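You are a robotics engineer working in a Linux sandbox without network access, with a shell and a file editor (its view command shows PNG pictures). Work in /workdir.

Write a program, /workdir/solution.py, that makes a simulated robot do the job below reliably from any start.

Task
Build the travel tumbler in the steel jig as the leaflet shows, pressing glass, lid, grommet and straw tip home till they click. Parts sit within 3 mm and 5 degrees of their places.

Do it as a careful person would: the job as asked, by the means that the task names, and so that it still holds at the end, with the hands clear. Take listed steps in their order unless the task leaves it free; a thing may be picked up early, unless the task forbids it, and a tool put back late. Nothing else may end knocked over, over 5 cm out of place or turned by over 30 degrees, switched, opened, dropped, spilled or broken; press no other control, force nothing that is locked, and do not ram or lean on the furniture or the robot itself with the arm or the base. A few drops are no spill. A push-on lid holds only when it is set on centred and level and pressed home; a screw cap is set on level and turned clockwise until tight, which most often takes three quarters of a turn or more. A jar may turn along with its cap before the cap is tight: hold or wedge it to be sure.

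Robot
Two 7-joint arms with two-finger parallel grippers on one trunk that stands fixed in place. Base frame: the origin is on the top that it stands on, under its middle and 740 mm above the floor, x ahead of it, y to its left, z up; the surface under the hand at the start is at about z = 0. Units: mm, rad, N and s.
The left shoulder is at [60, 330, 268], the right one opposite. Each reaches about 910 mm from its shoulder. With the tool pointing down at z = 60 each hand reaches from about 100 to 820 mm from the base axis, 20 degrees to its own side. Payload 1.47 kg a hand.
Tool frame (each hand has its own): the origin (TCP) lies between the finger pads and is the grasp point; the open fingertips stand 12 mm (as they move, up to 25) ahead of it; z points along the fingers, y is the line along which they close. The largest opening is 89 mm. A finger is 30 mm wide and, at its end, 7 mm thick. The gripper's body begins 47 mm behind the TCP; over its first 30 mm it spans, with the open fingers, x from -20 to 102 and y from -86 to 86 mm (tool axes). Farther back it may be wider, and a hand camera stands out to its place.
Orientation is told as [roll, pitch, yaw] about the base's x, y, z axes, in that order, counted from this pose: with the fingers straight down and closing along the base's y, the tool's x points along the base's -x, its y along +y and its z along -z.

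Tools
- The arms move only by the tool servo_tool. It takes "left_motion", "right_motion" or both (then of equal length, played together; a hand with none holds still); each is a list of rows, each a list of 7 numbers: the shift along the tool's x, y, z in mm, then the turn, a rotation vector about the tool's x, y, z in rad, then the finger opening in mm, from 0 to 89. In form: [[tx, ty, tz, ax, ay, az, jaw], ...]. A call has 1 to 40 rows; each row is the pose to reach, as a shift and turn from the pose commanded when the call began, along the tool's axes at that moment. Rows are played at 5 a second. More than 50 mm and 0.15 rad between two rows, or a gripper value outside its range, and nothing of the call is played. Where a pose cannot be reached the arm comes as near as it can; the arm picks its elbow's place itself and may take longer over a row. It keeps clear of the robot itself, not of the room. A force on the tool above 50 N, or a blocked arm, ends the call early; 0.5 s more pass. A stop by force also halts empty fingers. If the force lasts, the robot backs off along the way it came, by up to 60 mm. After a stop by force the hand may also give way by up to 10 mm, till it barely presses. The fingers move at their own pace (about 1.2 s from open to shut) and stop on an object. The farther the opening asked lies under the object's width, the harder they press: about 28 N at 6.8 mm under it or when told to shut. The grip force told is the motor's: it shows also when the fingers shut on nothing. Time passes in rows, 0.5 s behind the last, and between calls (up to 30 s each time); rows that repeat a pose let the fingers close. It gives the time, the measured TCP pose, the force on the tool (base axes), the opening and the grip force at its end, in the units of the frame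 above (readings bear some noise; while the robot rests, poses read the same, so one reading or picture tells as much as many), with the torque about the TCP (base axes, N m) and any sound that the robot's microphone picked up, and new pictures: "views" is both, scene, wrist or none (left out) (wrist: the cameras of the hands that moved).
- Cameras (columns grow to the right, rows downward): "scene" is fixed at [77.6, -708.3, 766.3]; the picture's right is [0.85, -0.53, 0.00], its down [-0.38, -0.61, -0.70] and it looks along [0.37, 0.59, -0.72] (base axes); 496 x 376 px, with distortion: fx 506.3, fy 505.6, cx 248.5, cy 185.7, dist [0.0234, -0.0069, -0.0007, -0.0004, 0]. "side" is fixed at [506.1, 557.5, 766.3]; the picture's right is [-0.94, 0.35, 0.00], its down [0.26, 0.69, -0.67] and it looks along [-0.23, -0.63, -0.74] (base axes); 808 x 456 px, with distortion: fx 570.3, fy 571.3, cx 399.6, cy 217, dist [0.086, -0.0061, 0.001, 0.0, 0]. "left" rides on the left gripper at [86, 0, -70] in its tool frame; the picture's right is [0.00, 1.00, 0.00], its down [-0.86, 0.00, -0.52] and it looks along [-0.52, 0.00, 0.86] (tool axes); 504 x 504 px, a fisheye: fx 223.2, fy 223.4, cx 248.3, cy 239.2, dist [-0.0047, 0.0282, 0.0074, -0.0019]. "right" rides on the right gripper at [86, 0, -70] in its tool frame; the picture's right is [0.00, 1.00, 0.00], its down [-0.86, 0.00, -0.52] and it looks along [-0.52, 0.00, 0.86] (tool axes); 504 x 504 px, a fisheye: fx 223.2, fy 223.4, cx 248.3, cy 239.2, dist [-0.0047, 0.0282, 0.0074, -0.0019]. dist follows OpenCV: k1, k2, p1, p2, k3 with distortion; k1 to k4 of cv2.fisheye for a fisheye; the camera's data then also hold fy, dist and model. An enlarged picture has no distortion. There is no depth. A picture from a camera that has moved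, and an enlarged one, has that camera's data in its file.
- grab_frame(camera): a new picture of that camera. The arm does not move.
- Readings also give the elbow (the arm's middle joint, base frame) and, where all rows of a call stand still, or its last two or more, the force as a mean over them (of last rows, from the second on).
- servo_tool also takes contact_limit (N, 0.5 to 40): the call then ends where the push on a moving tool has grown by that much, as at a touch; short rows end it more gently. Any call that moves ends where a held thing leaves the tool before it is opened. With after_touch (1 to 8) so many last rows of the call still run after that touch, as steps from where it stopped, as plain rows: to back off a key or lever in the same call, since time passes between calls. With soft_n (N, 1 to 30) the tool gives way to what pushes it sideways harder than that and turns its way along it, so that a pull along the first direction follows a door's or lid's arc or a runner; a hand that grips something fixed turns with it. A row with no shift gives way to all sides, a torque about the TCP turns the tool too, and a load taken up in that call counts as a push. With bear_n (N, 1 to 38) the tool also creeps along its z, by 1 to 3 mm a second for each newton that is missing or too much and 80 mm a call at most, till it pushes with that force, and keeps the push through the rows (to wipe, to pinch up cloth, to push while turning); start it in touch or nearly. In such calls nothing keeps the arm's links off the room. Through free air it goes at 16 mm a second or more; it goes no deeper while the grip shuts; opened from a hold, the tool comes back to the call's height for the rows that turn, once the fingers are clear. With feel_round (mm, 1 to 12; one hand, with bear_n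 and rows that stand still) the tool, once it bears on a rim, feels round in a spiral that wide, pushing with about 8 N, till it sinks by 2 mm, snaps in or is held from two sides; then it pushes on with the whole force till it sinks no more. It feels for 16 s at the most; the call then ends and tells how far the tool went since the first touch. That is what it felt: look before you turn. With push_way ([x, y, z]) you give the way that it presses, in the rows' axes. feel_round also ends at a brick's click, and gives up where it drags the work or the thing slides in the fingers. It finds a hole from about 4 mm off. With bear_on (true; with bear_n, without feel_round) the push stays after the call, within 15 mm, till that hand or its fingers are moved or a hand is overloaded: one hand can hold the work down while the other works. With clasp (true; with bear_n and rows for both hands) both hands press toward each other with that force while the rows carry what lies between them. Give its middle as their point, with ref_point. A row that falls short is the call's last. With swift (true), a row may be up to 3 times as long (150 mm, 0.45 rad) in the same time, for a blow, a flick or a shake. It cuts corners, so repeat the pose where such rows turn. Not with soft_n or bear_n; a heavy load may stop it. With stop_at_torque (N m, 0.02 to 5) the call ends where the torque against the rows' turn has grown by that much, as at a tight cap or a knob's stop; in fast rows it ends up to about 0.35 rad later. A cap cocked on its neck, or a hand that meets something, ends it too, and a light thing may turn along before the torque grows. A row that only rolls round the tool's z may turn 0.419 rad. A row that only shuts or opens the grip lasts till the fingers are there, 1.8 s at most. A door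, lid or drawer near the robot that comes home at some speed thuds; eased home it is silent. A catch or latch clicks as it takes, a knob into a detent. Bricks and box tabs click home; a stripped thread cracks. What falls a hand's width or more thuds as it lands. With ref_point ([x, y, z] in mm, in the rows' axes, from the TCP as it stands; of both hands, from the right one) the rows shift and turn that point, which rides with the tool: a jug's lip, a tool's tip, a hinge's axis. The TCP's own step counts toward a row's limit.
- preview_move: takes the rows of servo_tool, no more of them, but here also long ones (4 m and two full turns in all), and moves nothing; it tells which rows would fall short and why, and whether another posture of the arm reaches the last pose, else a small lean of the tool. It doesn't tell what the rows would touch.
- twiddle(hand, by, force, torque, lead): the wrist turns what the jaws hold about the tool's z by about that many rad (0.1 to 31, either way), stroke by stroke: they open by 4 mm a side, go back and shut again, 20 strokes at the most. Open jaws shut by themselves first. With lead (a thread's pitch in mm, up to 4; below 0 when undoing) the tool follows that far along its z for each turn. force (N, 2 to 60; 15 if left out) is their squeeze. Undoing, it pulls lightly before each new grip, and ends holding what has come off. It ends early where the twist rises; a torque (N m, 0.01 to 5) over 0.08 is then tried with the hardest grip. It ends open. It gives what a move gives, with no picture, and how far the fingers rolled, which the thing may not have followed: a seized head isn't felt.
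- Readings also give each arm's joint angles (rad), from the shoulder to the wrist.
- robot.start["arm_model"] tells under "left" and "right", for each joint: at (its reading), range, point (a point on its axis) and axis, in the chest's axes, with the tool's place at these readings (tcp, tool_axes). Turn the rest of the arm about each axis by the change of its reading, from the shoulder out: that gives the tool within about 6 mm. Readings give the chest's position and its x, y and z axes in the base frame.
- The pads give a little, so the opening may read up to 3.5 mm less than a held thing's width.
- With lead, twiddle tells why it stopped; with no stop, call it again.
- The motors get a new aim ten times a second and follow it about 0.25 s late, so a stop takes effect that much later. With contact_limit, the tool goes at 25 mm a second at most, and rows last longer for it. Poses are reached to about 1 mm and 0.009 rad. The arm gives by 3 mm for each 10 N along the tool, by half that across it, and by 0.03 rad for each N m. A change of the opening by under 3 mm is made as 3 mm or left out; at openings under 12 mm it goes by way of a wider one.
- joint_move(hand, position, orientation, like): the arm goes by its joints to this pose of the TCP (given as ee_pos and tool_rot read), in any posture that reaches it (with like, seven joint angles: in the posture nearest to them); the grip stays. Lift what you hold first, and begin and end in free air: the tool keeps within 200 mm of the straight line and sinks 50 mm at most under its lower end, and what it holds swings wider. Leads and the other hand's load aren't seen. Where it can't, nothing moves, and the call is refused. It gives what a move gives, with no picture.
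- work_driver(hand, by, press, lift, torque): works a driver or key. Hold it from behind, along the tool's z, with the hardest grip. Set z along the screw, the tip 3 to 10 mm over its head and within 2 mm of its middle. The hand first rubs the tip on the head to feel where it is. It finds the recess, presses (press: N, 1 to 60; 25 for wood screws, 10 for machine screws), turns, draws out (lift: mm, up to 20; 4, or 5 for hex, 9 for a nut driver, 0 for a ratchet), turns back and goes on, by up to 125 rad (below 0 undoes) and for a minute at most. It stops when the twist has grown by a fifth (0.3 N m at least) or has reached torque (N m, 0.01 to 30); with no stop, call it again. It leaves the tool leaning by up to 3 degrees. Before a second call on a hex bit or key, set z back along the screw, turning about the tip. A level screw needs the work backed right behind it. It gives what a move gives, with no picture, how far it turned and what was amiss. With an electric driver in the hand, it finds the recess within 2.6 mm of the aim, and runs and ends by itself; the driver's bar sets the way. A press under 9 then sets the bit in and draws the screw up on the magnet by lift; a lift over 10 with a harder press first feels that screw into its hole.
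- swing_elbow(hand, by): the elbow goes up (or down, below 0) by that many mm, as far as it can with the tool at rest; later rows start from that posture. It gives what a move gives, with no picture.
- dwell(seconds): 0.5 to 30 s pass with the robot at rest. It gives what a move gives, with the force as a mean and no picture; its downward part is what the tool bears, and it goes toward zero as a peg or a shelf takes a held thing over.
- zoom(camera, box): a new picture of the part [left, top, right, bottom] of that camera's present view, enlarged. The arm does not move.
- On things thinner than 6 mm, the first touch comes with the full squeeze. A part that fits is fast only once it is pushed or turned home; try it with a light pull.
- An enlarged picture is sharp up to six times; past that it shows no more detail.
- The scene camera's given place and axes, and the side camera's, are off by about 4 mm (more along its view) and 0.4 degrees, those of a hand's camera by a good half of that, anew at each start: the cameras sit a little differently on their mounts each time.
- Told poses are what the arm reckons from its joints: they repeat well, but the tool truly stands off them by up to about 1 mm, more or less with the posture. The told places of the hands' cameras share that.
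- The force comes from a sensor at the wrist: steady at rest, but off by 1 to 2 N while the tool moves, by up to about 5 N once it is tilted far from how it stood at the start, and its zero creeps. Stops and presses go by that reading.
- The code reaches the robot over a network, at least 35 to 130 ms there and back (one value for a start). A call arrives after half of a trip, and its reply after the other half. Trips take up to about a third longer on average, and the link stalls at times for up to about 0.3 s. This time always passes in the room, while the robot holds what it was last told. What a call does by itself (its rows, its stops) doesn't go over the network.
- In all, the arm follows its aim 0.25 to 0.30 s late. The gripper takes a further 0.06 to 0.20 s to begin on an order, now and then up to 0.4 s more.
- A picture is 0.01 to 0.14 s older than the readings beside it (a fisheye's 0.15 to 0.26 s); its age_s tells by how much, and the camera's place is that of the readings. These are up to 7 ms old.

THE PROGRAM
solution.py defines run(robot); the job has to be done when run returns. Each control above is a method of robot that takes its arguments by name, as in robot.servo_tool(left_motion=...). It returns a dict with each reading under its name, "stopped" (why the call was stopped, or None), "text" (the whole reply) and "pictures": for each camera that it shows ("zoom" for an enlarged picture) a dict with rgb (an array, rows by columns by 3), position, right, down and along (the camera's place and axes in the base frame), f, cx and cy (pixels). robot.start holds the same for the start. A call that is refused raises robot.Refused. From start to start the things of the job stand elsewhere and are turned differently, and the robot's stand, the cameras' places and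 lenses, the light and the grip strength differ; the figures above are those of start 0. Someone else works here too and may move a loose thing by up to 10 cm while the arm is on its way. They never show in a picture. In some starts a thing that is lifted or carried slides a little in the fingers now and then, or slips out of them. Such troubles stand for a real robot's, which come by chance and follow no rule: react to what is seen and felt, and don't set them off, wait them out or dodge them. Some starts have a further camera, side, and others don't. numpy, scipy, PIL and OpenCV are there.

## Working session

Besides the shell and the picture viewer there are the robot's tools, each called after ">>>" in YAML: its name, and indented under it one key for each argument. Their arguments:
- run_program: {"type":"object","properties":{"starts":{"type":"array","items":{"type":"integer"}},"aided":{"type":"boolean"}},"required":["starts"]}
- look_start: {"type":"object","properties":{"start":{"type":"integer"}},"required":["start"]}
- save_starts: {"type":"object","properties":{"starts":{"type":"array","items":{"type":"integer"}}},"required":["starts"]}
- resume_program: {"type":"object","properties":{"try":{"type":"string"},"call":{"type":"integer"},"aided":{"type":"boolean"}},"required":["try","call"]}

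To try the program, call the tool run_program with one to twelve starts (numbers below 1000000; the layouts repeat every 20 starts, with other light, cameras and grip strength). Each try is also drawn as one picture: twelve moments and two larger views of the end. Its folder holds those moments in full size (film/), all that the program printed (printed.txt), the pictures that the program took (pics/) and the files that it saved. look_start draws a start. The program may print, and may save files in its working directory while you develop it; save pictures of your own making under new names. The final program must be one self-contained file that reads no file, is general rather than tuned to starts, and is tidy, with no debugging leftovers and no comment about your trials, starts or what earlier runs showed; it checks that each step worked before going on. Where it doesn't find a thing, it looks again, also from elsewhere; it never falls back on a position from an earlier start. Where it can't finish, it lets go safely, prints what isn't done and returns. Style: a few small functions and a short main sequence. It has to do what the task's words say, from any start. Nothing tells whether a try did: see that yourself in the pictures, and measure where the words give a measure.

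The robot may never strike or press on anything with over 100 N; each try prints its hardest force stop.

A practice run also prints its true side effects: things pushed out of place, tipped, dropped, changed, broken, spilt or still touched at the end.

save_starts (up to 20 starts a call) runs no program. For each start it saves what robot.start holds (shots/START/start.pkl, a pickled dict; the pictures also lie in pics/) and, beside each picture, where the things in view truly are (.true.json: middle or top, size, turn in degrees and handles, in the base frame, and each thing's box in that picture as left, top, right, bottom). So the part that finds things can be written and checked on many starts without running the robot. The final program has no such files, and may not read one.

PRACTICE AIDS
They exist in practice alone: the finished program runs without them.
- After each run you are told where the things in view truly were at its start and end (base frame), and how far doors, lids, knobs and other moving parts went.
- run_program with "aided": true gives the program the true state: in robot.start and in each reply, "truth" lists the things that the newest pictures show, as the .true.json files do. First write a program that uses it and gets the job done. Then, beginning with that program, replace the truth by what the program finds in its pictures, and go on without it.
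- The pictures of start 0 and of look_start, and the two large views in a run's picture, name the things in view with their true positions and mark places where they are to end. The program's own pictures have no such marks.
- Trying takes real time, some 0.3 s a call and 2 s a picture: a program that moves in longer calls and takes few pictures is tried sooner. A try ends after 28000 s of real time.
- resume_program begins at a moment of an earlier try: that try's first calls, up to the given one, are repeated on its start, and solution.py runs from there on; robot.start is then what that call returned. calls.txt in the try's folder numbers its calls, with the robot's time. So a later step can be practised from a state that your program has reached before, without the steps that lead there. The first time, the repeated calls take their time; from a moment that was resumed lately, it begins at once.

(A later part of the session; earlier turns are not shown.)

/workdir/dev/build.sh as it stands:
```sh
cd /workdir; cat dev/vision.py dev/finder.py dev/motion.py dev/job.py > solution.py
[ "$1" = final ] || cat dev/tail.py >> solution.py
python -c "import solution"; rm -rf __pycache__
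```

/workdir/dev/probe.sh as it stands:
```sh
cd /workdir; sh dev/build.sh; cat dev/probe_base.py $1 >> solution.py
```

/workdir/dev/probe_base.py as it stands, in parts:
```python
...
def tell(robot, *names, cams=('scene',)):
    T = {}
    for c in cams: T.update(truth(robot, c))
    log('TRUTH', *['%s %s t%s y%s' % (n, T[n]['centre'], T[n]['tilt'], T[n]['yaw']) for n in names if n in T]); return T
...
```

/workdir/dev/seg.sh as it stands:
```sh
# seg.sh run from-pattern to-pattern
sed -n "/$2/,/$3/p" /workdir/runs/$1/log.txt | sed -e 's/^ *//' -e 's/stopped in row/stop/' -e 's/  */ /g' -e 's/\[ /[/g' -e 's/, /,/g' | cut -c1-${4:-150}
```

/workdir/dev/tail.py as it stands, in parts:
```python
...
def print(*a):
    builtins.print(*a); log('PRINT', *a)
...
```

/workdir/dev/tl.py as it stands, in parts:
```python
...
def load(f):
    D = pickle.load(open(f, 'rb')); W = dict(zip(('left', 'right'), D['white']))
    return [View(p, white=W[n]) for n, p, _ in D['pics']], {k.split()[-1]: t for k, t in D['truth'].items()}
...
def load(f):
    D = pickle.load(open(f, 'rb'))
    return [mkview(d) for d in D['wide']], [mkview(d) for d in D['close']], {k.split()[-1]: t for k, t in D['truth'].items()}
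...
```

View /workdir/start0/pics/000_scene.png

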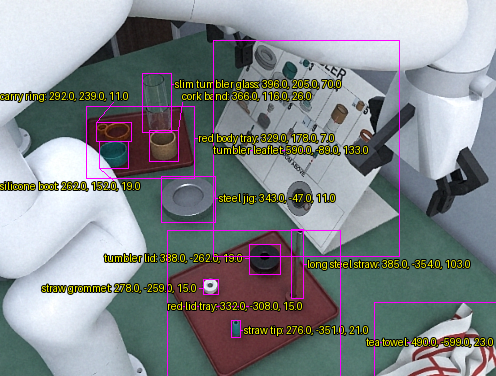

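```bash
cd /workdir && ls runs/020_start6 | grep -v '^fit' ; ls runs/020_start6/pics | head; ls runs/020_start6/film; sh dev/seg.sh 020_start6 'install right lid' 'install right straw tip' 170 | grep '^\. ' | head -120
```

```text
calls.txt
film
film.png
log.txt
pics
printed.txt
solution.py
000_left.json
000_left.png
000_right.json
000_right.png
000_scene.json
000_scene.png
000_side.json
000_side.png
006_left.json
006_left.png
00_0s.png
01_27s.png
02_53s.png
03_81s.png
04_105s.png
05_141s.png
06_181s.png
07_225s.png
08_290s.png
09_364s.png
10_451s.png
11_560s.png
. r 3 t346 [349.9,-480.0,330.2] [-0.1 -0.1 -90.2] F [-0.4,-0.1,0.5] gap 76.7 0.1 
. r 10 t349 [391.9,-174.3,329.5] [-0.1 -0.2 -90.1] F [-0.5,-0.1,0.4] gap 76.7 0.2 
. r 26 t355 [391.7,-175.4,200.3] [-0.2 -0.1 -90.2] F [-0.5,-0.1,0.4] gap 76.7 0.0 
. r 26 t360 [391.2,-175.3,76.1] [-0.1 -0.1 -90.2] F [-0.5,0.1,0.4] gap 76.7 0.1 
. r 2 t362 [391.8,-173.6,61.8] [-0.1 -0.1 -90.2] F [-0.3,0.0,0.4] gap 76.7 0.0 
. r 8 t364 [392.2,-173.7,41.2] [-0.1 -0.1 -90.2] F [-0.2,0.0,0.4] gap 76.7 0.1 
. r 3 t366 [392.2,-173.7,41.4] [-0.1 -0.1 -90.2] F [-0.3,0.0,0.8] gap 54.9 24.7 
. r 7 t368 [392.3,-173.5,71.4] [-0.1 -0.1 -90.2] F [-0.5,-0.1,0.2] gap 54.9 24.4 
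. r 7 t370 [392.8,-173.5,206.6] [-0.1 -0.1 -90.2] F [-0.4,0.1,-0.1] gap 54.9 24.6 
. r 7 t372 [294.6,-21.7,205.9] [-0.1 -0.1 -90.1] F [-0.2,0.1,0.0] gap 54.9 23.8 
. r 2 t374 [292.8,4.0,192.0] [-0.1 -0.1 -90.2] F [-0.3,0.1,0.0] gap 54.9 24.2 
. r 2 t375 [293.0,4.1,186.6] [-0.1 -0.1 -90.2] F [-0.2,0.0,0.2] gap 54.9 24.6 
. r 9 t377 [293.1,4.4,174.7] [-0.1 -0.1 -90.2] F [-0.4,-0.2,0.8] gap 54.9 23.9 stop 8 (right hand)
. r 2 t378 [292.7,4.3,174.6] [0. -0.1 -90.2] F [-0.2,-0.2,3.7] gap 54.9 25.2 
. r 2 t379 [293.4,4.3,174.6] [-0.1 0. -90.1] F [-1.2,-0.4,5.4] gap 54.9 24.6 
. r 2 t380 [293.0,4.1,174.5] [0.1 0.1 -90.2] F [-0.5,-0.2,8.1] gap 54.9 24.7 
. r 2 t381 [293.4,4.8,174.4] [0.1 0.1 -90.2] F [-0.9,-1.1,11.6] gap 54.9 24.5 
. r 2 t382 [293.2,4.2,174.4] [0.2 0.3 -90.2] F [-0.6,-0.3,12.9] gap 54.9 24.6 
. r 2 t383 [293.2,5.2,174.3] [0.2 0.4 -90.2] F [-0.6,-1.4,16.2] gap 54.9 24.4 
. r 2 t384 [293.5,4.9,174.2] [0.4 0.6 -90.1] F [-0.7,-0.6,19.0] gap 54.9 24.4 
. r 2 t385 [293.3,4.5,174.1] [0.5 0.8 -90.1] F [-0.3,-0.3,20.7] gap 54.9 24.6 
. r 2 t386 [292.5,3.5,174.9] [-0.1 -0.1 -90.2] F [0.0,0.4,0.9] gap 54.9 24.2 
. r 3 t388 [292.3,3.4,174.6] [-0.1 -0.1 -90.2] F [-0.3,0.0,0.3] gap 70.8 0.0 
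. r 5 t390 [292.4,3.2,215.6] [-0.1 -0.1 -90.2] F [-0.4,-0.2,0.3] gap 70.8 0.1 
. r 3 t392 [292.4,3.2,215.3] [-0.1 -0.1 -90.2] F [-0.2,-0.1,0.2] gap 0.0 22.7 
. r 2 t394 [292.7,3.6,205.5] [-0.1 -0.1 -90.2] F [-0.4,0.0,0.3] gap 0.0 22.9 
. r 2 t395 [292.9,3.9,197.7] [-0.1 -0.1 -90.2] F [-0.2,0.0,0.3] gap 0.0 22.6 
. r 7 t396 [293.0,4.8,189.8] [-0.1 -0.1 -90.2] F [-0.4,-0.2,1.2] gap 0.0 22.2 stop 6 (right hand)
. r 2 t398 [292.9,4.3,189.6] [0. 0.1 -90.1] F [-0.5,0.3,3.5] gap 0.0 22.2 
. r 2 t398 [292.8,5.1,189.4] [0.1 0. -90.2] F [-0.6,-0.6,7.3] gap 0.0 21.8 
. r 2 t400 [292.8,5.0,189.3] [0.1 0.2 -90.2] F [-0.5,0.1,8.5] gap 0.0 21.7 
. r 2 t401 [292.9,5.2,189.3] [0.2 0.2 -90.2] F [-0.5,-0.4,11.6] gap 0.0 22.0 
. r 2 t402 [293.0,4.8,189.2] [0.3 0.4 -90.2] F [-0.4,-0.2,14.5] gap 0.0 21.9 
. r 2 t403 [293.1,4.8,189.1] [0.3 0.4 -90.1] F [-0.8,-0.1,16.1] gap 0.0 21.8 
. r 2 t404 [293.7,5.1,188.9] [0.4 0.5 -90.1] F [-0.8,-0.5,19.2] gap 0.0 21.5 
. r 2 t405 [293.3,4.2,188.2] [0.5 0.4 -90.2] F [-0.4,-0.2,21.2] gap 0.0 22.2 heard: snap
. r 2 t406 [292.4,3.8,189.0] [0. 0. -90.2] F [0.0,0.4,1.5] gap 0.0 23.0 
. r 3 t407 [292.4,3.7,189.0] [-0.1 0. -90.2] F [0.1,0.4,1.8] gap 0.0 22.7 
. r 4 t409 [292.8,4.0,215.6] [-0.1 -0.1 -90.2] F [-0.3,0.1,0.0] gap 0.0 23.2 
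. r 3 t411 [292.8,4.0,215.3] [-0.1 -0.1 -90.2] F [-0.4,0.0,0.0] gap 46.8 0.1 
. r 7 t413 [279.9,-181.8,215.5] [-0.1 0. -90.2] F [-0.5,0.0,0.2] gap 46.8 0.0 
. r 30 t420 [280.4,-182.4,72.1] [-0.1 -0.1 -90.2] F [-0.3,0.0,0.2] gap 46.8 0.1 
. r 2 t421 [282.3,-181.5,56.6] [-0.1 -0.1 -90.2] F [-0.3,-0.3,0.1] gap 46.8 0.1 
. r 7 t423 [282.7,-181.0,41.2] [-0.1 -0.1 -90.2] F [-0.2,-0.2,0.1] gap 46.8 0.0 
. r 3 t425 [282.7,-181.0,41.8] [-0.1 -0.1 -90.2] F [0.3,0.0,1.5] gap 19.3 6.4 
. r 7 t427 [283.0,-181.0,71.8] [-0.1 -0.1 -90.2] F [-0.4,0.0,0.0] gap 19.3 6.3 
. r 8 t430 [282.5,-181.2,224.6] [-0.1 -0.1 -90.2] F [-0.3,0.1,0.0] gap 19.3 6.8 
. r 6 t431 [294.2,-5.8,224.9] [-0.3 -0.5 -90.2] F [-0.3,-0.3,0.1] gap 19.3 6.2 
. r 2 t434 [293.2,5.1,211.5] [-0.3 -1.5 -90.2] F [-0.1,0.0,0.1] gap 23.5 19.3 
. r 2 t434 [293.2,5.0,205.2] [-0.3 -1.6 -90.2] F [-0.2,-0.2,0.0] gap 24.1 19.9 
. r 9 t437 [294.1,5.8,192.3] [-0.3 -1.5 -90.2] F [-0.5,-0.4,1.1] gap 24.1 19.3 stop 8 (right hand)
. r 2 t438 [293.8,4.9,191.9] [-0.2 -1.4 -90.2] F [-0.6,0.2,3.5] gap 24.1 19.6 
. r 2 t439 [293.8,5.9,192.2] [-0.1 -1.3 -90.2] F [-0.4,-0.3,5.6] gap 24.1 19.5 
. r 2 t440 [294.1,5.9,192.1] [0. -1.1 -90.2] F [-0.6,-0.5,8.5] gap 24.1 19.7 
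. r 2 t441 [294.1,6.3,192.0] [0. -1.1 -90.2] F [-1.0,-0.6,11.8] gap 24.1 19.7 
. r 2 t442 [294.0,5.7,192.0] [0.1 -0.9 -90.2] F [-0.7,-0.1,13.1] gap 24.1 20.1 
. r 2 t443 [293.6,5.8,191.8] [0.2 -0.9 -90.2] F [-0.1,-0.2,16.1] gap 24.1 19.0 
. r 2 t444 [293.3,4.4,192.1] [-0.4 -1.3 -90.2] F [0.0,0.2,0.6] gap 24.1 19.0 
. r 3 t446 [293.3,4.4,192.1] [-0.4 -1.3 -90.2] F [-0.3,0.1,0.1] gap 41.2 0.1 
. r 4 t447 [293.5,4.6,224.4] [-0.4 -1.3 -90.2] F [-0.3,-0.2,0.1] gap 41.2 0.2 
. r 3 t450 [293.5,4.6,224.2] [-0.4 -1.3 -90.2] F [-0.4,-0.3,-0.1] gap 0.0 15.8 
. r 2 t451 [292.9,4.0,214.2] [0. -0.3 -90.2] F [-0.4,-0.1,0.2] gap 0.0 16.0 
. r 2 t452 [293.4,4.4,206.1] [0. -0.3 -90.2] F [-0.2,-0.1,0.1] gap 0.0 16.2 
. r 7 t454 [293.4,5.1,198.6] [0. -0.3 -90.2] F [-0.2,-0.1,0.8] gap 0.0 21.8 stop 6 (right hand)
. r 2 t454 [294.0,5.0,198.6] [0.1 -0.1 -90.2] F [-0.8,0.0,3.7] gap 0.0 21.8 
. r 2 t456 [293.7,5.4,198.5] [0.1 -0.1 -90.2] F [-0.6,-0.3,5.2] gap 0.0 22.3 
. r 2 t457 [293.5,5.0,198.5] [0.3 0. -90.2] F [-0.3,-0.1,8.1] gap 0.0 21.5 
. r 2 t458 [293.7,5.3,198.4] [0.2 0.3 -90.2] F [-0.4,-0.5,11.3] gap 0.0 22.1 
. r 2 t459 [293.4,5.7,198.3] [0.3 0.3 -90.2] F [-0.3,-0.8,14.2] gap 0.0 22.3 
. r 2 t460 [293.6,5.5,198.2] [0.3 0.4 -90.2] F [-0.6,-0.4,15.9] gap 0.0 21.7 
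. r 2 t461 [294.2,5.0,198.2] [0.4 0.6 -90.1] F [-0.8,0.1,18.6] gap 0.0 21.9 
. r 2 t462 [294.1,5.9,198.1] [0.5 0.7 -90.2] F [-1.0,-0.9,21.6] gap 0.0 21.8 
. r 2 t463 [293.6,4.9,197.2] [0.6 0.5 -90.2] F [-0.6,-1.0,23.4] gap 0.0 22.3 heard: snap
. r 2 t464 [293.2,4.0,197.6] [-0.1 -0.1 -90.2] F [0.0,0.1,0.5] gap 0.0 16.0 
. r 3 t465 [293.2,4.0,197.5] [-0.1 -0.1 -90.2] F [-0.2,-0.2,0.0] gap 0.0 15.7 
. r 4 t467 [293.4,4.6,224.7] [-0.1 -0.1 -90.2] F [-0.2,0.0,0.2] gap 0.0 15.7 
. r 3 t469 [293.3,4.6,224.4] [-0.1 -0.1 -90.2] F [-0.2,-0.1,0.0] gap 30.0 0.1 
. r 2 t470 [293.4,4.7,247.0] [-0.1 -0.1 -90.2] F [-0.3,0.1,-0.2] gap 30.0 0.0 
. r 10 t473 [396.4,-267.1,247.8] [-0.1 -0.1 -90.2] F [-0.3,0.1,-0.2] gap 30.0 0.1 
. r 2 t474 [397.8,-264.9,232.9] [-0.2 -0.1 -90.2] F [-0.3,-0.1,0.0] gap 30.0 0.2 
. r 13 t477 [397.7,-264.7,196.9] [-0.2 -0.1 -90.2] F [-0.2,-0.2,0.0] gap 30.0 0.1 
. r 3 t479 [397.7,-264.6,196.9] [-0.1 -0.1 -90.2] F [-0.2,-0.3,-0.1] gap 8.1 27.6 
. r 7 t481 [398.0,-264.3,227.5] [-0.1 -0.1 -90.2] F [-0.4,0.0,-0.2] gap 8.1 28.2 
. r 8 t484 [397.7,-264.4,389.4] [-0.2 -0.1 -90.2] F [-0.4,0.0,0.1] gap 8.1 27.8 
. r 11 t486 [338.2,60.0,388.6] [-0.1 -0.1 -90.2] F [-0.3,0.0,-0.2] gap 8.1 28.3 
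. r 4 t488 [294.5,4.9,373.6] [-0.2 -0.1 -90.2] F [-0.2,0.0,0.0] gap 8.1 28.3 
. r 2 t489 [293.2,6.0,368.7] [-0.2 -0.1 -90.2] F [-0.2,-0.1,-0.1] gap 8.1 27.4 
. r 37 t497 [294.1,5.6,287.7] [-0.2 -0.1 -90.2] F [-0.1,0.0,-0.2] gap 8.1 28.4 
. r 37 t505 [293.5,4.9,211.9] [-0.2 -0.1 -90.2] F [-0.2,0.0,0.6] gap 8.1 27.8 stop 36 (right hand)
. r 2 t506 [293.5,5.0,211.9] [-0.2 -0.1 -90.2] F [-0.2,-0.1,0.3] gap 8.1 28.2 
. r 3 t508 [293.5,5.0,211.9] [-0.2 -0.1 -90.2] F [-0.3,0.0,0.0] gap 23.5 0.1 
. r 6 t510 [293.5,5.3,266.0] [-0.2 -0.1 -90.2] F [-0.1,0.0,0.1] gap 23.5 0.1 
```

```bash
cd /workdir && ls runs/020_start6/pics | tail -30 | tr '\n' ' '; cat runs/020_start6/printed.txt; tail -5 runs/020_start6/calls.txt; python - <<'E'
import json,glob
for f in sorted(glob.glob('/workdir/runs/020_start6/pics/*.json'))[-3:]:
    d=json.load(open(f)); print(f, list(d.keys()))
E
```

```text
214_zoom.json 214_zoom.png 222_zoom.json 222_zoom.png 230_zoom.json 230_zoom.png 246_zoom.json 246_zoom.png 263_zoom.json 263_zoom.png 267_zoom.json 267_zoom.png 275_zoom.json 275_zoom.png 288_zoom.json 288_zoom.png 306_zoom.json 306_zoom.png 310_zoom.json 310_zoom.png 318_zoom.json 318_zoom.png 327_zoom.json 327_zoom.png 331_zoom.json 331_zoom.png 339_zoom.json 339_zoom.png 355_zoom.json 355_zoom.png Trying again: the boot is not where it was
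310 552.4 s servo_tool
311 554.2 s servo_tool
312 554.3 s zoom
313 555.9 s servo_tool
314 559.5 s servo_tool
/workdir/runs/020_start6/pics/331_zoom.json ['position', 'right', 'down', 'along', 'f', 'cx', 'cy', 'age_s']
/workdir/runs/020_start6/pics/339_zoom.json ['position', 'right', 'down', 'along', 'f', 'cx', 'cy', 'age_s']
/workdir/runs/020_start6/pics/355_zoom.json ['position', 'right', 'down', 'along', 'f', 'cx', 'cy', 'age_s']
```

```bash
cd /workdir && ls runs/020_start6/fit* | grep jpg | tr '\n' ' '; cat dev/mont.py; cd runs/020_start6; python ../../dev/mont.py /workdir/tmp/m.png 4 0.6 fit180_ring.jpg fit194_glass.jpg fit209_lid.jpg fit225_lid.jpg fit236_lid.jpg fit277_grommet.jpg fit285_straw.jpg fit312_tip.jpg
```

```text
runs/020_start6/fit015_jig.jpg runs/020_start6/fit018_jig.jpg runs/020_start6/fit021_jig.jpg runs/020_start6/fit024_jig.jpg runs/020_start6/fit027_jig.jpg runs/020_start6/fit036_jig.jpg runs/020_start6/fit039_jig.jpg runs/020_start6/fit042_jig.jpg runs/020_start6/fit045_jig.jpg runs/020_start6/fit048_jig.jpg runs/020_start6/fit055_boot.jpg runs/020_start6/fit067_boot.jpg runs/020_start6/fit075_boot.jpg runs/020_start6/fit075_jig.jpg runs/020_start6/fit082_boot.jpg runs/020_start6/fit086_glass.jpg runs/020_start6/fit094_boot.jpg runs/020_start6/fit094_glass.jpg runs/020_start6/fit108_glass.jpg runs/020_start6/fit112_band.jpg runs/020_start6/fit119_band.jpg runs/020_start6/fit119_glass.jpg runs/020_start6/fit126_band.jpg runs/020_start6/fit130_ring.jpg runs/020_start6/fit137_glass.jpg runs/020_start6/fit137_ring.jpg runs/020_start6/fit144_ring.jpg runs/020_start6/fit164_ring.jpg runs/020_start6/fit172_ring.jpg runs/020_start6/fit180_ring.jpg runs/020_start6/fit187_lid.jpg runs/020_start6/fit194_glass.jpg runs/020_start6/fit194_lid.jpg runs/020_start6/fit209_lid.jpg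 runs/020_start6/fit225_lid.jpg runs/020_start6/fit229_grommet.jpg runs/020_start6/fit236_grommet.jpg runs/020_start6/fit236_lid.jpg runs/020_start6/fit249_grommet.jpg runs/020_start6/fit266_grommet.jpg runs/020_start6/fit270_straw.jpg runs/020_start6/fit277_grommet.jpg runs/020_start6/fit277_straw.jpg runs/020_start6/fit285_straw.jpg runs/020_start6/fit289_tip.jpg runs/020_start6/fit296_straw.jpg runs/020_start6/fit296_tip.jpg runs/020_start6/fit312_tip.jpg import sys
from PIL import Image
# usage: mont.py out cols scale files...
out, cols, sc = sys.argv[1], int(sys.argv[2]), float(sys.argv[3])
ims = []
for f in sys.argv[4:]:
    rot = f.endswith('@')
    im = Image.open(f.rstrip('@')).convert('RGB')
    if rot: im = im.rotate(180)
    ims.append(im.resize((int(im.width*sc), int(im.height*sc)), Image.LANCZOS))
W, H = max(i.width for i in ims), max(i.height for i in ims)
M = Image.new('RGB', (W*cols, H*((len(ims)+cols-1)//cols)))
for j, im in enumerate(ims): M.paste(im, (j%cols*W, j//cols*H))
M.save(out)
```

View /workdir/tmp/m.png

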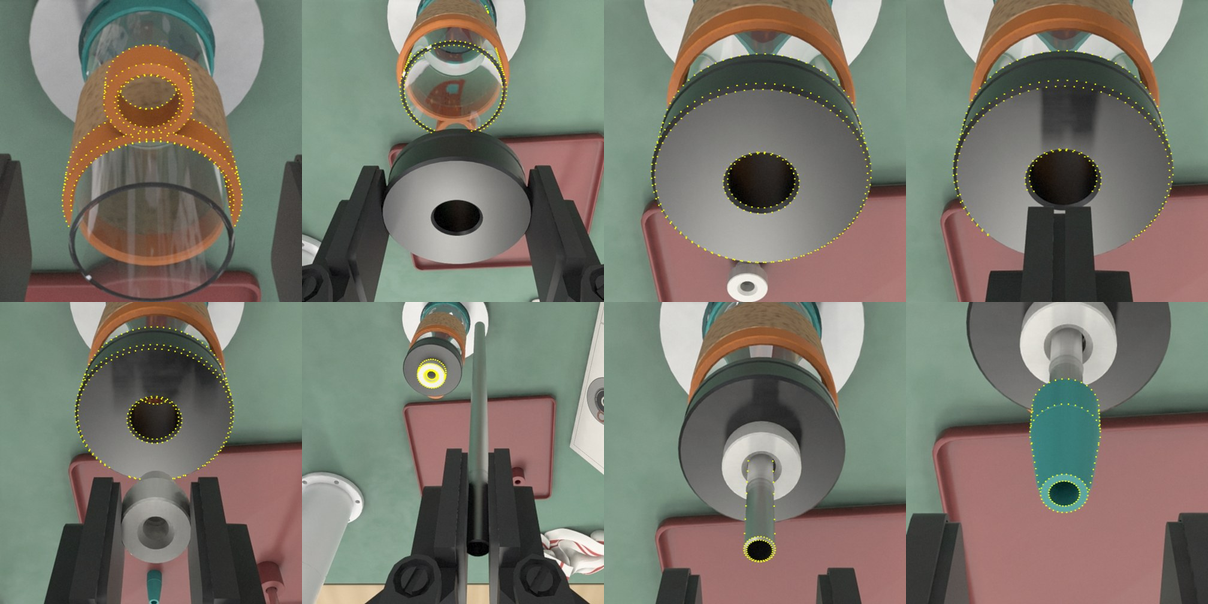

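```bash
cd /workdir && sed -n '178,186p' runs/020_start6/calls.txt; cat > dev/q3.py <<'E'
def probe(robot):
    for i in range(10):
        T = tell(robot, 'ring', 'band', 'glass', 'boot', cams=('scene',))
        r = robot.r.dwell(seconds=25)
E
sh dev/probe.sh dev/q3.py
```

```text
178 335.5 s servo_tool
179 337.4 s servo_tool
180 337.5 s zoom
181 340.6 s servo_tool
182 344.4 s servo_tool
183 346.1 s servo_tool
184 348.8 s servo_tool
185 354.6 s servo_tool
186 360.5 s servo_tool
```

>>> resume_program:
  try: "020_start6"
  call: 182
  aided: true

```text
start 6: the program ran to its end; ended at 601 s after 20 calls; force stops 0; side effects: none; picture: runs/021_start6/film.png
truly, at the start (base frame, mm): steel jig middle [293.0, 4.0, 11.0], turned -14.0 degrees; silicone boot middle [278.0, 231.0, 19.0], turned 91.0 degrees; cork band middle [388.0, 233.0, 26.0], turned 91.0 degrees; carry ring middle [277.0, 324.0, 11.0], turned 151.0 degrees; long steel straw middle [398.0, -266.0, 103.0], turned 94.0 degrees; slim tumbler glass middle [387.0, 327.0, 70.0], turned 91.0 degrees; tumbler lid middle [392.0, -174.0, 19.0], turned 94.0 degrees; straw grommet middle [282.0, -181.0, 15.0], turned 94.0 degrees; straw tip middle [288.0, -273.0, 21.0], turned 94.0 degrees; red lid tray middle [340.0, -224.0, 15.0], turned -86.0 degrees; tumbler leaflet middle [587.0, -4.0, 133.0], turned -92.0 degrees; red body tray middle [332.0, 279.0, 7.0], turned -89.0 degrees
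truly, at the end (base frame, mm): steel jig middle [293.0, 4.0, 11.0], turned -14.0 degrees; silicone boot middle [293.0, 3.0, 26.0], turned 153.0 degrees; cork band middle [292.0, 4.0, 95.0], turned 88.0 degrees; carry ring middle [293.0, -8.0, 122.0], turned -88.0 degrees; long steel straw middle [398.0, -266.0, 103.0], turned 94.0 degrees; slim tumbler glass middle [293.0, 3.0, 81.0], turned 91.0 degrees; tumbler lid middle [392.0, -174.0, 19.0], turned 94.0 degrees; straw grommet middle [282.0, -181.0, 15.0], turned 94.0 degrees; straw tip middle [288.0, -273.0, 21.0], turned 94.0 degrees; tea towel middle [490.0, -499.0, 23.0], its own corners [[623.0, -412.0, 22.0], [606.0, -496.0, 1.0], [393.0, -536.0, 1.0], [514.0, -472.0, 45.0]], 24% lying open; red body tray middle [332.0, 279.0, 7.0], turned -89.0 degrees; red lid tray middle [340.0, -224.0, 15.0], turned -86.0 degrees
```

```bash
cd /workdir && cat runs/021_start6/log.txt
```

```text
 TRUTH ring [293.0, -8.0, 122.0] t0 y-88.0 band [292.0, 4.0, 95.0] t0 y88.0 glass [293.0, 3.0, 81.0] t0 y91.0 boot [293.0, 3.0, 26.0] t0 y153.0
 TRUTH ring [293.0, -8.0, 122.0] t0 y-88.0 band [292.0, 4.0, 95.0] t0 y88.0 glass [293.0, 3.0, 81.0] t0 y91.0 boot [293.0, 3.0, 26.0] t0 y153.0
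 TRUTH ring [293.0, -8.0, 122.0] t0 y-88.0 band [292.0, 4.0, 95.0] t0 y88.0 glass [293.0, 3.0, 81.0] t0 y91.0 boot [293.0, 3.0, 26.0] t0 y153.0
 TRUTH ring [293.0, -8.0, 122.0] t0 y-88.0 band [292.0, 4.0, 95.0] t0 y88.0 glass [293.0, 3.0, 81.0] t0 y91.0 boot [293.0, 3.0, 26.0] t0 y153.0
 TRUTH ring [293.0, -8.0, 122.0] t0 y-88.0 band [292.0, 4.0, 95.0] t0 y88.0 glass [293.0, 3.0, 81.0] t0 y91.0 boot [293.0, 3.0, 26.0] t0 y153.0
 TRUTH ring [293.0, -8.0, 122.0] t0 y-88.0 band [292.0, 4.0, 95.0] t0 y88.0 glass [293.0, 3.0, 81.0] t0 y91.0 boot [293.0, 3.0, 26.0] t0 y153.0
 TRUTH ring [293.0, -8.0, 122.0] t0 y-88.0 band [292.0, 4.0, 95.0] t0 y88.0 glass [293.0, 3.0, 81.0] t0 y91.0 boot [293.0, 3.0, 26.0] t0 y153.0
 TRUTH ring [293.0, -8.0, 122.0] t0 y-88.0 band [292.0, 4.0, 95.0] t0 y88.0 glass [293.0, 3.0, 81.0] t0 y91.0 boot [293.0, 3.0, 26.0] t0 y153.0
 TRUTH ring [293.0, -8.0, 122.0] t0 y-88.0 band [292.0, 4.0, 95.0] t0 y88.0 glass [293.0, 3.0, 81.0] t0 y91.0 boot [293.0, 3.0, 26.0] t0 y153.0
 TRUTH ring [293.0, -8.0, 122.0] t0 y-88.0 band [292.0, 4.0, 95.0] t0 y88.0 glass [293.0, 3.0, 81.0] t0 y91.0 boot [293.0, 3.0, 26.0] t0 y153.0
```

```bash
cd /workdir && sh dev/seg.sh 020_start7 'install left glass' 'END' 190 | head -24; echo; sh dev/seg.sh 020_start4 'install left boot' 'install left glass' 210 | grep -v '^>\|^<\|likeliest' | head -60
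```

```text
> install left glass call 69
> pick left glass () call 69
. l 3 t142 [242.5,45.8,89.8] [0.4 0. 90.3] F [0.0,-0.2,-0.3] gap 70.6 0.1 
> choose_grasp left () call 70
< choose_grasp (1.57,0,0)
. l 5 t144 [243.6,44.9,180.7] [0.4 0. 90.3] F [-0.2,0.1,-0.5] gap 70.6 0.0 
. l 9 t147 [348.5,298.8,180.6] [0.3 0. 90.3] F [0.1,0.0,-0.3] gap 70.6 0.0 
fit glass m0.89 mid [351.5 299.1 69. ] moved [1.5 1.1 -1. ] tilt [-0.1 -0.2] ERR [0.5 -0.9 -1. ] T 0 84.0 #73 0.1s
. l 2 t148 [351.3,298.2,165.4] [0.2 -0.4 90.2] F [-0.1,0.0,-0.3] gap 70.6 0.0 
. l 15 t152 [351.0,298.8,125.7] [0.2 -0.4 90.3] F [0.0,0.2,-0.2] gap 70.6 0.1 
. l 3 t153 [351.1,298.8,125.9] [0.2 -0.4 90.3] F [0.1,0.1,-0.1] gap 47.9 27.5 
. l 7 t155 [351.5,298.7,155.4] [0.2 -0.4 90.3] F [-0.1,0.2,-0.5] gap 47.5 12.2 
> insert left glass call 77
> line_up left boot call 77
. l 3 t157 [351.5,298.8,197.5] [0.2 -0.4 90.2] F [0.2,0.0,-1.5] gap 47.5 25.8 
. l 9 t159 [243.1,68.7,196.6] [0.6 -0.2 90.2] F [-0.1,0.2,-1.3] gap 47.5 24.7 
. l 4 t160 [243.8,68.2,193.1] [0.5 -0.2 90.2] F [0.1,-0.1,0.2] gap 47.5 24.6 stop 4 (left hand)
. l 2 t162 [243.5,68.9,213.5] [0.6 -0.3 90.2] F [0.1,0.1,-1.4] gap 47.5 24.8 
! line_up Trouble the hand met something on its way down
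! insert Trouble the hand met something on its way down
PRINT Trying again: the hand met something on its way down
! install Trouble the hand met something on its way down
PRINT Stopped: the hand met something on its way down. Not done: glass,cork band,carry ring,lid,grommet,straw,straw tip
END real 145 cpu 6 clicks 0

. l 3 t111 [349.7,479.7,330.0] [0. 0. 90.] F [-0.5,-0.4,0.0] gap 80.7 0.0 
. l 12 t114 [288.6,133.8,329.4] [0.1 -0.3 104.9] F [-0.2,0.0,0.4] gap 80.7 0.0 
. l 26 t120 [288.2,134.1,200.7] [0.1 -0.2 104.9] F [-0.2,-0.5,0.3] gap 80.7 0.0 
. l 26 t126 [288.1,134.2,77.1] [0.1 -0.2 104.9] F [-0.4,-0.4,0.0] gap 80.7 0.1 
fit boot m0.91 mid [287. 134.3 19. ] moved [-1. 0.3 0. ] tilt [-0. 0.] ERR [-1. 1.3 0. ] T 0 84.0 #56 0.1s
. l 2 t127 [286.8,134.1,62.2] [0.1 -0.2 104.9] F [-0.2,-0.4,0.2] gap 80.7 0.0 
. l 8 t129 [286.9,134.2,41.7] [0.1 -0.2 104.9] F [-0.1,-0.1,0.2] gap 80.7 0.1 
. l 3 t132 [286.7,134.3,41.3] [-0.2 -0.1 104.9] F [0.0,-0.2,0.5] gap 53.7 10.4 
. l 6 t133 [286.6,134.3,67.8] [-0.1 0. 104.8] F [-0.4,-0.2,0.1] gap 48.4 0.1 stop 5 (left hand): the held thing left the tool; the commanded pose is now the measured one
! pick Slipped the boot slipped out of the fingers
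PRINT Trying again: the boot slipped out of the fingers
. l 3 t134 [286.5,134.3,67.9] [-0.1 0. 104.9] F [-0.1,-0.3,0.1] gap 80.3 0.1 
. l 7 t136 [286.4,134.1,118.1] [-0.1 0. 104.9] F [-0.2,-0.2,0.1] gap 80.3 0.1 
. l 10 t139 [286.0,134.6,329.9] [-0.1 0. 104.9] F [0.1,-0.5,0.1] gap 80.3 0.1 
. l 5 t141 [307.8,247.8,329.7] [-0.2 -0.2 89.8] F [-0.4,-0.4,0.1] gap 80.3 0.0 
. l 5 t143 [388.0,136.8,329.4] [-0.2 -0.1 89.8] F [0.0,-0.2,0.3] gap 80.3 0.0 
. l 3 t144 [387.9,137.1,329.4] [-0.2 -0.1 89.8] F [-0.1,-0.3,0.4] gap 80.3 0.0 
. l 4 t146 [287.6,133.5,328.9] [-0.1 -0.1 104.9] F [0.1,-0.1,0.3] gap 80.3 0.0 
. l 26 t152 [288.5,133.1,200.3] [0. -0.1 104.9] F [-0.2,-0.2,0.2] gap 80.3 0.1 
. l 26 t157 [288.0,133.9,76.9] [0. -0.1 104.9] F [-0.1,-0.4,0.4] gap 80.3 0.1 
fit boot m0.88 mid [287. 133.8 19.1] moved [-1. 0.8 0.1] tilt [-0. 0.] ERR [-0. 0.8 0.1] T 0 84.0 #72 0.1s
. l 2 t158 [287.1,133.9,62.6] [0. -0.1 104.9] F [-0.1,-0.1,0.4] gap 80.3 0.1 
. l 9 t161 [287.4,134.2,41.2] [0. -0.1 104.9] F [0.0,-0.2,0.4] gap 80.3 0.1 
. l 3 t163 [287.7,133.8,43.2] [0. -0.1 104.9] F [-1.7,0.6,3.8] gap 51.9 5.1 
. l 7 t165 [287.3,133.4,72.0] [-0.2 0.1 104.8] F [-0.3,-0.1,0.0] gap 52.4 0.7 stop 7 (left hand): the held thing left the tool; the commanded pose is now the measured one
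! pick Slipped the boot slipped out of the fingers
PRINT Trying again: the boot slipped out of the fingers
. l 3 t167 [287.3,133.4,72.0] [-0.2 0.1 104.8] F [-0.4,-0.1,-0.2] gap 80.7 0.2 
. l 7 t169 [286.9,133.5,122.2] [-0.2 0.1 104.8] F [-0.4,-0.6,0.2] gap 80.7 0.0 
. l 10 t172 [286.4,134.0,329.9] [-0.2 0.1 104.8] F [-0.2,-0.2,-0.1] gap 80.7 0.0 
. l 5 t173 [308.3,247.7,329.5] [-0.1 0.2 89.7] F [-0.1,-0.3,0.2] gap 80.7 0.1 
. l 5 t175 [387.9,137.3,330.2] [-0.1 0.1 89.7] F [-0.3,0.0,0.3] gap 80.7 0.2 
. l 3 t177 [387.8,137.6,330.3] [-0.1 0.1 89.7] F [-0.4,0.0,0.2] gap 80.7 0.0 
. l 4 t178 [287.1,133.4,329.7] [-0.1 0.1 105. ] F [0.0,-0.2,-0.2] gap 80.7 0.1 
. l 26 t184 [288.3,133.5,200.5] [0. 0. 104.9] F [-0.7,-0.2,0.3] gap 80.7 0.0 
. l 26 t190 [288.8,132.8,76.4] [0. 0. 104.9] F [-0.4,-0.3,0.3] gap 80.7 0.1 
fit boot m0.90 mid [287.5 133.8 18.9] moved [-0.5 0.8 -0.1] tilt [-0. 0.1] ERR [-0.5 0.8 -0.1] T 0 85.0 #88 0.1s
. l 2 t191 [287.6,133.8,63.0] [0. 0.1 104.9] F [-0.4,-0.4,0.2] gap 80.7 0.2 
. l 9 t194 [287.3,133.7,41.2] [0. 0.1 104.9] F [-0.2,-0.4,-0.1] gap 80.7 0.1 
. l 3 t196 [287.8,133.7,42.2] [0. 0.1 104.9] F [-1.4,0.4,3.8] gap 51.9 5.8 
. l 6 t198 [287.4,133.9,70.7] [-0.1 0.2 104.9] F [-0.2,-0.5,-0.1] gap 50.8 0.0 stop 6 (left hand): the held thing left the tool; the commanded pose is now the measured one
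! pick Slipped the boot slipped out of the fingers
PRINT Trying again: the boot slipped out of the fingers
. l 3 t200 [287.5,133.8,70.9] [-0.1 0.2 104.9] F [-0.2,-0.4,0.2] gap 80.7 0.1 
. l 7 t202 [287.3,133.9,120.4] [-0.1 0.2 104.9] F [-0.1,-0.5,0.0] gap 80.7 0.0 
. l 10 t204 [286.5,134.8,330.6] [-0.1 0.2 104.9] F [-0.1,-0.7,-0.2] gap 80.7 0.0 
. l 5 t206 [307.6,248.8,329.0] [-0.3 0.2 89.9] F [0.0,-0.5,0.0] gap 80.7 0.1 
. l 5 t208 [388.1,137.6,330.9] [-0.3 0.1 89.9] F [-0.5,-0.2,0.1] gap 80.7 0.1 
. l 3 t209 [388.0,137.8,330.9] [-0.3 0.1 89.9] F [-0.3,-0.2,0.0] gap 80.7 0.1 
. l 4 t211 [286.3,132.9,330.4] [-0.2 0.1 104.8] F [-0.1,-0.4,-0.1] gap 80.7 0.1 
. l 26 t217 [287.9,133.1,200.2] [-0.1 0. 104.7] F [0.0,-0.5,0.2] gap 80.7 0.2 
. l 26 t222 [287.1,132.8,76.7] [-0.2 0.1 104.7] F [0.1,-0.6,0.1] gap 80.7 0.0 
fit boot m0.89 mid [286.1 133.6 19.1] moved [-0.9 0.6 0.1] tilt [-0. 0.1] ERR [-0.9 0.6 0.1] T 0 86.0 #104 0.1s
. l 2 t224 [286.5,133.2,62.6] [-0.2 0.1 104.7] F [0.0,-0.4,0.4] gap 80.7 0.0 
. l 9 t226 [286.7,133.5,41.7] [-0.2 0.1 104.7] F [-0.1,-0.5,0.3] gap 80.7 0.0 
. l 3 t228 [286.6,133.1,42.3] [-0.2 0.1 104.7] F [-0.4,-0.4,2.4] gap 52.4 4.8 
. l 6 t230 [286.0,133.4,71.8] [-0.2 0.1 104.7] F [-0.1,-0.3,-0.5] gap 52.4 3.7 
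. l 2 t231 [285.7,133.8,83.2] [-0.2 0.1 104.7] F [0.1,-0.3,-0.3] gap 52.4 3.9 
. l 8 t233 [287.1,-97.6,83.8] [-0.5 0.3 89.9] F [0.0,-0.2,0.3] gap 52.4 3.4 
fit boot m0.80 mid [286.9 -96.9 60.2] moved [-0.4 0.1 -0.4] tilt [-0.3 0.2] ERR [-0.1 1.1 0.2] T 0 71.0 #111 0.4s
```

```bash
cd /workdir && cat dev/slides.py; python dev/slides.py runs/020_* | cut -c1-200; sh dev/seg.sh 020_start3 'install right grommet' 'END' 210 | grep -v '^>\|^<\|likeliest' | head -24
```

```text
import sys, re, numpy as np
for r in sys.argv[1:]:
    out=[]; L=open(r+'/log.txt').read().split('\n')
    for i,l in enumerate(L):
        if '> sight' in l:
            l2=[x for x in L[i+1:i+3] if 'fit' in x]
            if not l2: continue
            m=re.search(r'fit (.*?) m(\S+) mid.*moved \[(.*?)\] tilt \[(.*?)\].*?(T \d+)?( \S+)? #', l2[0])
            v=np.array(m.group(3).split(),float); t=np.array(m.group(4).split(),float)
            if np.abs(v).max()>1.5 or float(m.group(2))<.6 or np.abs(t).max()>2: out.append('%s m%s %s t%s %s'%(m.group(1).split()[-1],m.group(2),v,t,m.group(5)))
        m=re.search(r'! (pick|insert|calibrate|settle) \w+ (.*)', l)
        if m: out.append('!'+m.group(2))
    print(r.split('/')[-1], re.sub(' +',' ','; '.join(out)))
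020_start0 band m0.84 [-1.6 0.1 0.2] t[-0.1 0. ] T 0
020_start1 !the boot is not where it was; grommet m0.74 [0.3 1.5 1.2] t[ 0. -2.5] T 0
020_start10 
020_start11 ring m0.81 [ 0.5 -1.4 1.2] t[-0.6 2.2] T 2; straw m0.72 [ 0.1 -5.2 -2. ] t[ 0.2 -1.5] T 0; straw m0.65 [-0.6 0.5 -3.4] t[-0.3 0.7] T 2; !the straw does not sit in its place
020_start12 !the jig does not show clearly
020_start13 
020_start15 !the fingers missed the boot; !the boot is not where it was
020_start3 grommet m0.80 [ 0.1 0.2 -3.2] t[-0. -0.7] T 0; !the grommet slipped out of the fingers
020_start4 !the boot slipped out of the fingers; !the boot slipped out of the fingers; !the boot slipped out of the fingers; grommet m0.71 [0.3 1.4 1.5] t[-0.1 -2.4] T 0; tip m0.87 [0.2 0.1 1.7] t[0.1
020_start6 !the boot is not where it was
020_start7 !the hand met something on its way down
020_start8 
. r 3 t320 [225.7,146.1,214.5] [0.2 0.3 -90. ] F [-0.5,-0.4,-0.2] gap 46.7 0.1 
. r 8 t322 [242.6,-94.0,213.6] [0.1 0.1 -90.1] F [-0.3,-0.1,0.2] gap 46.7 0.0 
. r 30 t329 [242.9,-93.6,71.1] [0.1 0. -90.1] F [-0.7,-0.2,0.4] gap 46.7 0.0 
fit grommet m0.82 mid [245.8 -97.9 14.2] moved [2.8 -3.9 -0.3] tilt [-0. -0.1] ERR [-0.2 -1.9 -0.8] T 0 91.0 #175 0.1s
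. r 2 t330 [245.6,-98.0,57.1] [0.1 0. -90.1] F [-0.1,0.2,0.7] gap 46.7 0.1 
. r 7 t332 [245.9,-97.9,40.8] [0.1 0. -90.1] F [-0.2,-0.3,0.2] gap 46.7 0.1 
. r 3 t334 [246.0,-97.9,41.4] [0.1 0. -90.1] F [-0.6,-0.4,0.5] gap 18.9 7.1 
. r 6 t336 [245.9,-97.7,71.3] [0.1 0. -90.1] F [-0.5,-0.3,-0.1] gap 18.9 6.7 
. r 8 t338 [245.7,-98.0,225.2] [0.1 0.1 -90.1] F [-0.4,0.0,0.1] gap 18.9 7.2 
. r 8 t340 [225.4,134.7,225.1] [0.1 0. -90.1] F [-0.4,-0.2,0.1] gap 18.9 7.2 
fit grommet m0.80 mid [225.5 134.9 194.7] moved [0.1 0.2 -3.2] tilt [-0. -0.7] ERR [-0.5 -1.1 -0.3] T 0 90.0 #182 0.1s
fit lid m0.83 mid [225.5 145. 150.6] moved [0.1 -0.4 -0.2] tilt [0.2 0.3] ERR [0.5 -1. -0.4] T 0 91.0 #182 0.1s
. r 2 t342 [225.6,145.3,214.6] [0. -0.7 -90.1] F [-0.4,-0.2,0.0] gap 23.7 27.8 
. r 2 t343 [225.7,145.2,207.8] [0. -0.7 -90.1] F [-0.2,-0.2,0.1] gap 23.7 27.4 
. r 9 t344 [225.3,145.4,199.9] [0. -0.7 -90.1] F [-0.4,-0.2,0.1] gap 16.0 0.0 stop 5 (right hand): the held thing left the tool; the commanded pose is now the measured one
! insert Slipped the grommet slipped out of the fingers
PRINT Trying again: the grommet slipped out of the fingers
. r 3 t346 [225.5,145.2,200.4] [0. -0.8 -90.1] F [-0.3,0.1,0.1] gap 46.4 0.1 
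. r 7 t348 [225.7,145.2,250.6] [0. -0.7 -90.1] F [-0.4,-0.2,0.0] gap 46.4 0.1 
. r 5 t350 [225.6,145.2,329.9] [0. -0.7 -90.1] F [-0.1,-0.2,0.3] gap 46.4 0.0 
. r 12 t353 [289.8,-219.7,329.6] [0. -0.2 -90. ] F [-0.3,-0.1,0.0] gap 46.4 0.1 
TILTED grommet [227.0,146.0,168.0] 21 90.0
. r 5 t354 [369.5,-109.5,328.9] [0. -0.3 -89.9] F [-0.5,-0.2,0.3] gap 46.4 0.0 
TILTED grommet [227.0,146.0,168.0] 21 90.0
```

```bash
cd /workdir && cp -r dev tmp/dev_020 && for r in 020_start0 020_start8 020_start13; do sh dev/seg.sh $r 'install right straw tip' 'settle' 130 | grep '^\. ' | tail -9; sh dev/seg.sh $r 'install left glass' 'settle' 130 | grep '^\. ' | grep 'stop\|snap'; echo; done; cat dev/snaps.py
```

```text
. r 2 t460 [342.4,-46.8,237.8] [1.5 0.7 -89.9] F [-1.2,-1.0,4.2] gap 14.9 18.5 
. r 2 t461 [341.8,-46.4,237.0] [1.6 0.7 -89.9] F [-0.9,-0.9,5.6] gap 14.9 18.2 
. r 2 t462 [342.2,-46.4,236.6] [1.6 0.7 -89.9] F [-0.9,-1.1,6.1] gap 14.9 18.3 
. r 2 t463 [342.5,-46.3,236.4] [1.6 0.7 -89.9] F [-1.2,-1.3,6.3] gap 14.9 18.9 
. r 2 t464 [342.6,-46.9,235.9] [1.6 0.8 -89.8] F [-0.8,-0.9,7.6] gap 14.9 18.1 
. r 2 t465 [341.5,-47.5,232.3] [1.5 0.7 -89.8] F [-1.0,-0.7,5.2] gap 14.9 18.2 heard: snap
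. r 2 t466 [340.7,-46.8,232.5] [1.4 0.6 -89.9] F [-0.8,-0.7,2.7] gap 14.9 18.1 
. r 3 t468 [340.4,-46.9,231.8] [1.4 0.6 -89.9] F [-0.8,-0.7,0.1] gap 30.7 0.0 
. r 6 t469 [340.3,-46.7,284.4] [1.4 0.6 -89.9] F [-1.4,-0.4,0.1] gap 30.7 0.1 
. l 15 t169 [344.3,-46.4,154.9] [0.4 0. 89.9] F [-0.5,-0.7,-0.7] gap 48.4 27.3 stop 6 (left hand)
. l 2 t186 [343.9,-47.1,135.8] [-0.3 0.6 89.8] F [-0.5,0.0,18.5] gap 48.4 27.7 heard: snap

. r 2 t483 [311.0,-112.2,237.4] [0.9 0.3 -90.1] F [0.4,-0.2,3.7] gap 14.8 18.7 
. r 2 t484 [311.3,-112.4,236.3] [1. 0.3 -90.1] F [0.3,-0.2,5.2] gap 14.8 18.6 
. r 2 t485 [311.2,-112.5,235.6] [1. 0.3 -90.1] F [0.4,-0.2,5.5] gap 14.8 18.7 
. r 2 t486 [310.7,-112.7,234.7] [1. 0.3 -90.1] F [0.3,-0.3,4.9] gap 14.8 19.1 
. r 2 t487 [311.1,-112.8,234.0] [1. 0.3 -90.1] F [0.4,-0.1,5.5] gap 14.8 18.5 
. r 2 t488 [310.5,-112.8,232.3] [1. 0.3 -90.1] F [0.3,-0.1,5.8] gap 14.8 19.1 heard: snap
. r 2 t489 [309.5,-114.0,232.4] [0.9 0.3 -90.1] F [0.6,0.2,2.6] gap 14.8 19.0 
. r 3 t491 [309.2,-114.3,232.0] [0.9 0.3 -90.1] F [0.6,-0.2,-0.2] gap 31.2 0.0 
. r 6 t493 [308.7,-114.1,284.2] [0.9 0.3 -90.1] F [0.4,-0.3,-0.2] gap 31.2 0.1 
. l 16 t178 [310.5,-120.1,157.1] [0.5 0. 90.2] F [0.4,0.5,0.4] gap 48.0 27.2 stop 7 (left hand)
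. l 2 t198 [310.0,-118.3,136.9] [0.3 0.8 90.2] F [-0.8,4.3,18.6] gap 47.5 27.8 heard: snap

. r 2 t431 [357.6,61.7,237.2] [0.5 0.1 -90.2] F [-0.3,-0.4,1.0] gap 14.8 21.3 
. r 2 t432 [358.2,60.9,237.1] [0.6 0.2 -90.2] F [-0.5,-0.2,3.0] gap 14.8 21.0 
. r 2 t433 [358.1,61.5,236.4] [0.6 0.3 -90.2] F [-0.4,-0.3,4.9] gap 14.8 21.3 
. r 2 t434 [358.1,61.3,236.1] [0.7 0.3 -90.2] F [-0.5,-0.2,5.3] gap 14.8 21.0 
. r 2 t435 [358.0,61.3,234.1] [0.6 0.2 -90.2] F [-0.4,-0.3,4.5] gap 14.8 21.8 
. r 2 t436 [357.3,60.6,232.4] [0.6 0.2 -90.2] F [-0.3,-0.5,4.6] gap 14.8 21.3 heard: snap
. r 2 t437 [357.5,60.0,232.7] [0.5 0.1 -90.2] F [-0.3,0.0,-0.1] gap 14.8 21.4 
. r 3 t438 [357.5,60.0,232.7] [0.5 0.1 -90.2] F [-0.4,-0.3,-0.6] gap 30.8 0.0 
. r 6 t440 [357.4,60.2,284.7] [0.5 0.1 -90.2] F [-0.3,-0.3,-0.7] gap 30.8 0.1 
. l 16 t166 [359.0,62.5,137.7] [-0.6 0. 90.1] F [-0.3,-0.2,0.2] gap 48.4 25.1 stop 15 (left hand)
. l 2 t173 [358.4,62.4,136.0] [-1. 0.4 90.1] F [-1.4,0.5,17.5] gap 48.4 24.6 heard: snap

import sys, re
for r in sys.argv[1:]:
    out=[]; cur=None; prev=0; mode=''
    for l in open(r+'/log.txt'):
        m=re.search(r'> (insert|push_home) \w+ (.*) call', l)
        if m: mode=m.group(1)[0]; cur=m.group(2).split()[-1]
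        m=re.search(r'F \[.*, (.*?)\] gap (\S+) (\S+)(.*)', l)
        if m:
            f=float(m.group(1))
            if 'heard' in m.group(4): out.append('%s/%s %s %.0f>%.0f g%s'%(cur,mode,re.search(r'heard: ([^|]*)',m.group(4)).group(1).strip(),prev,f,m.group(2)))
            prev=f
    print(r.split('/')[-1], '; '.join(out))
```

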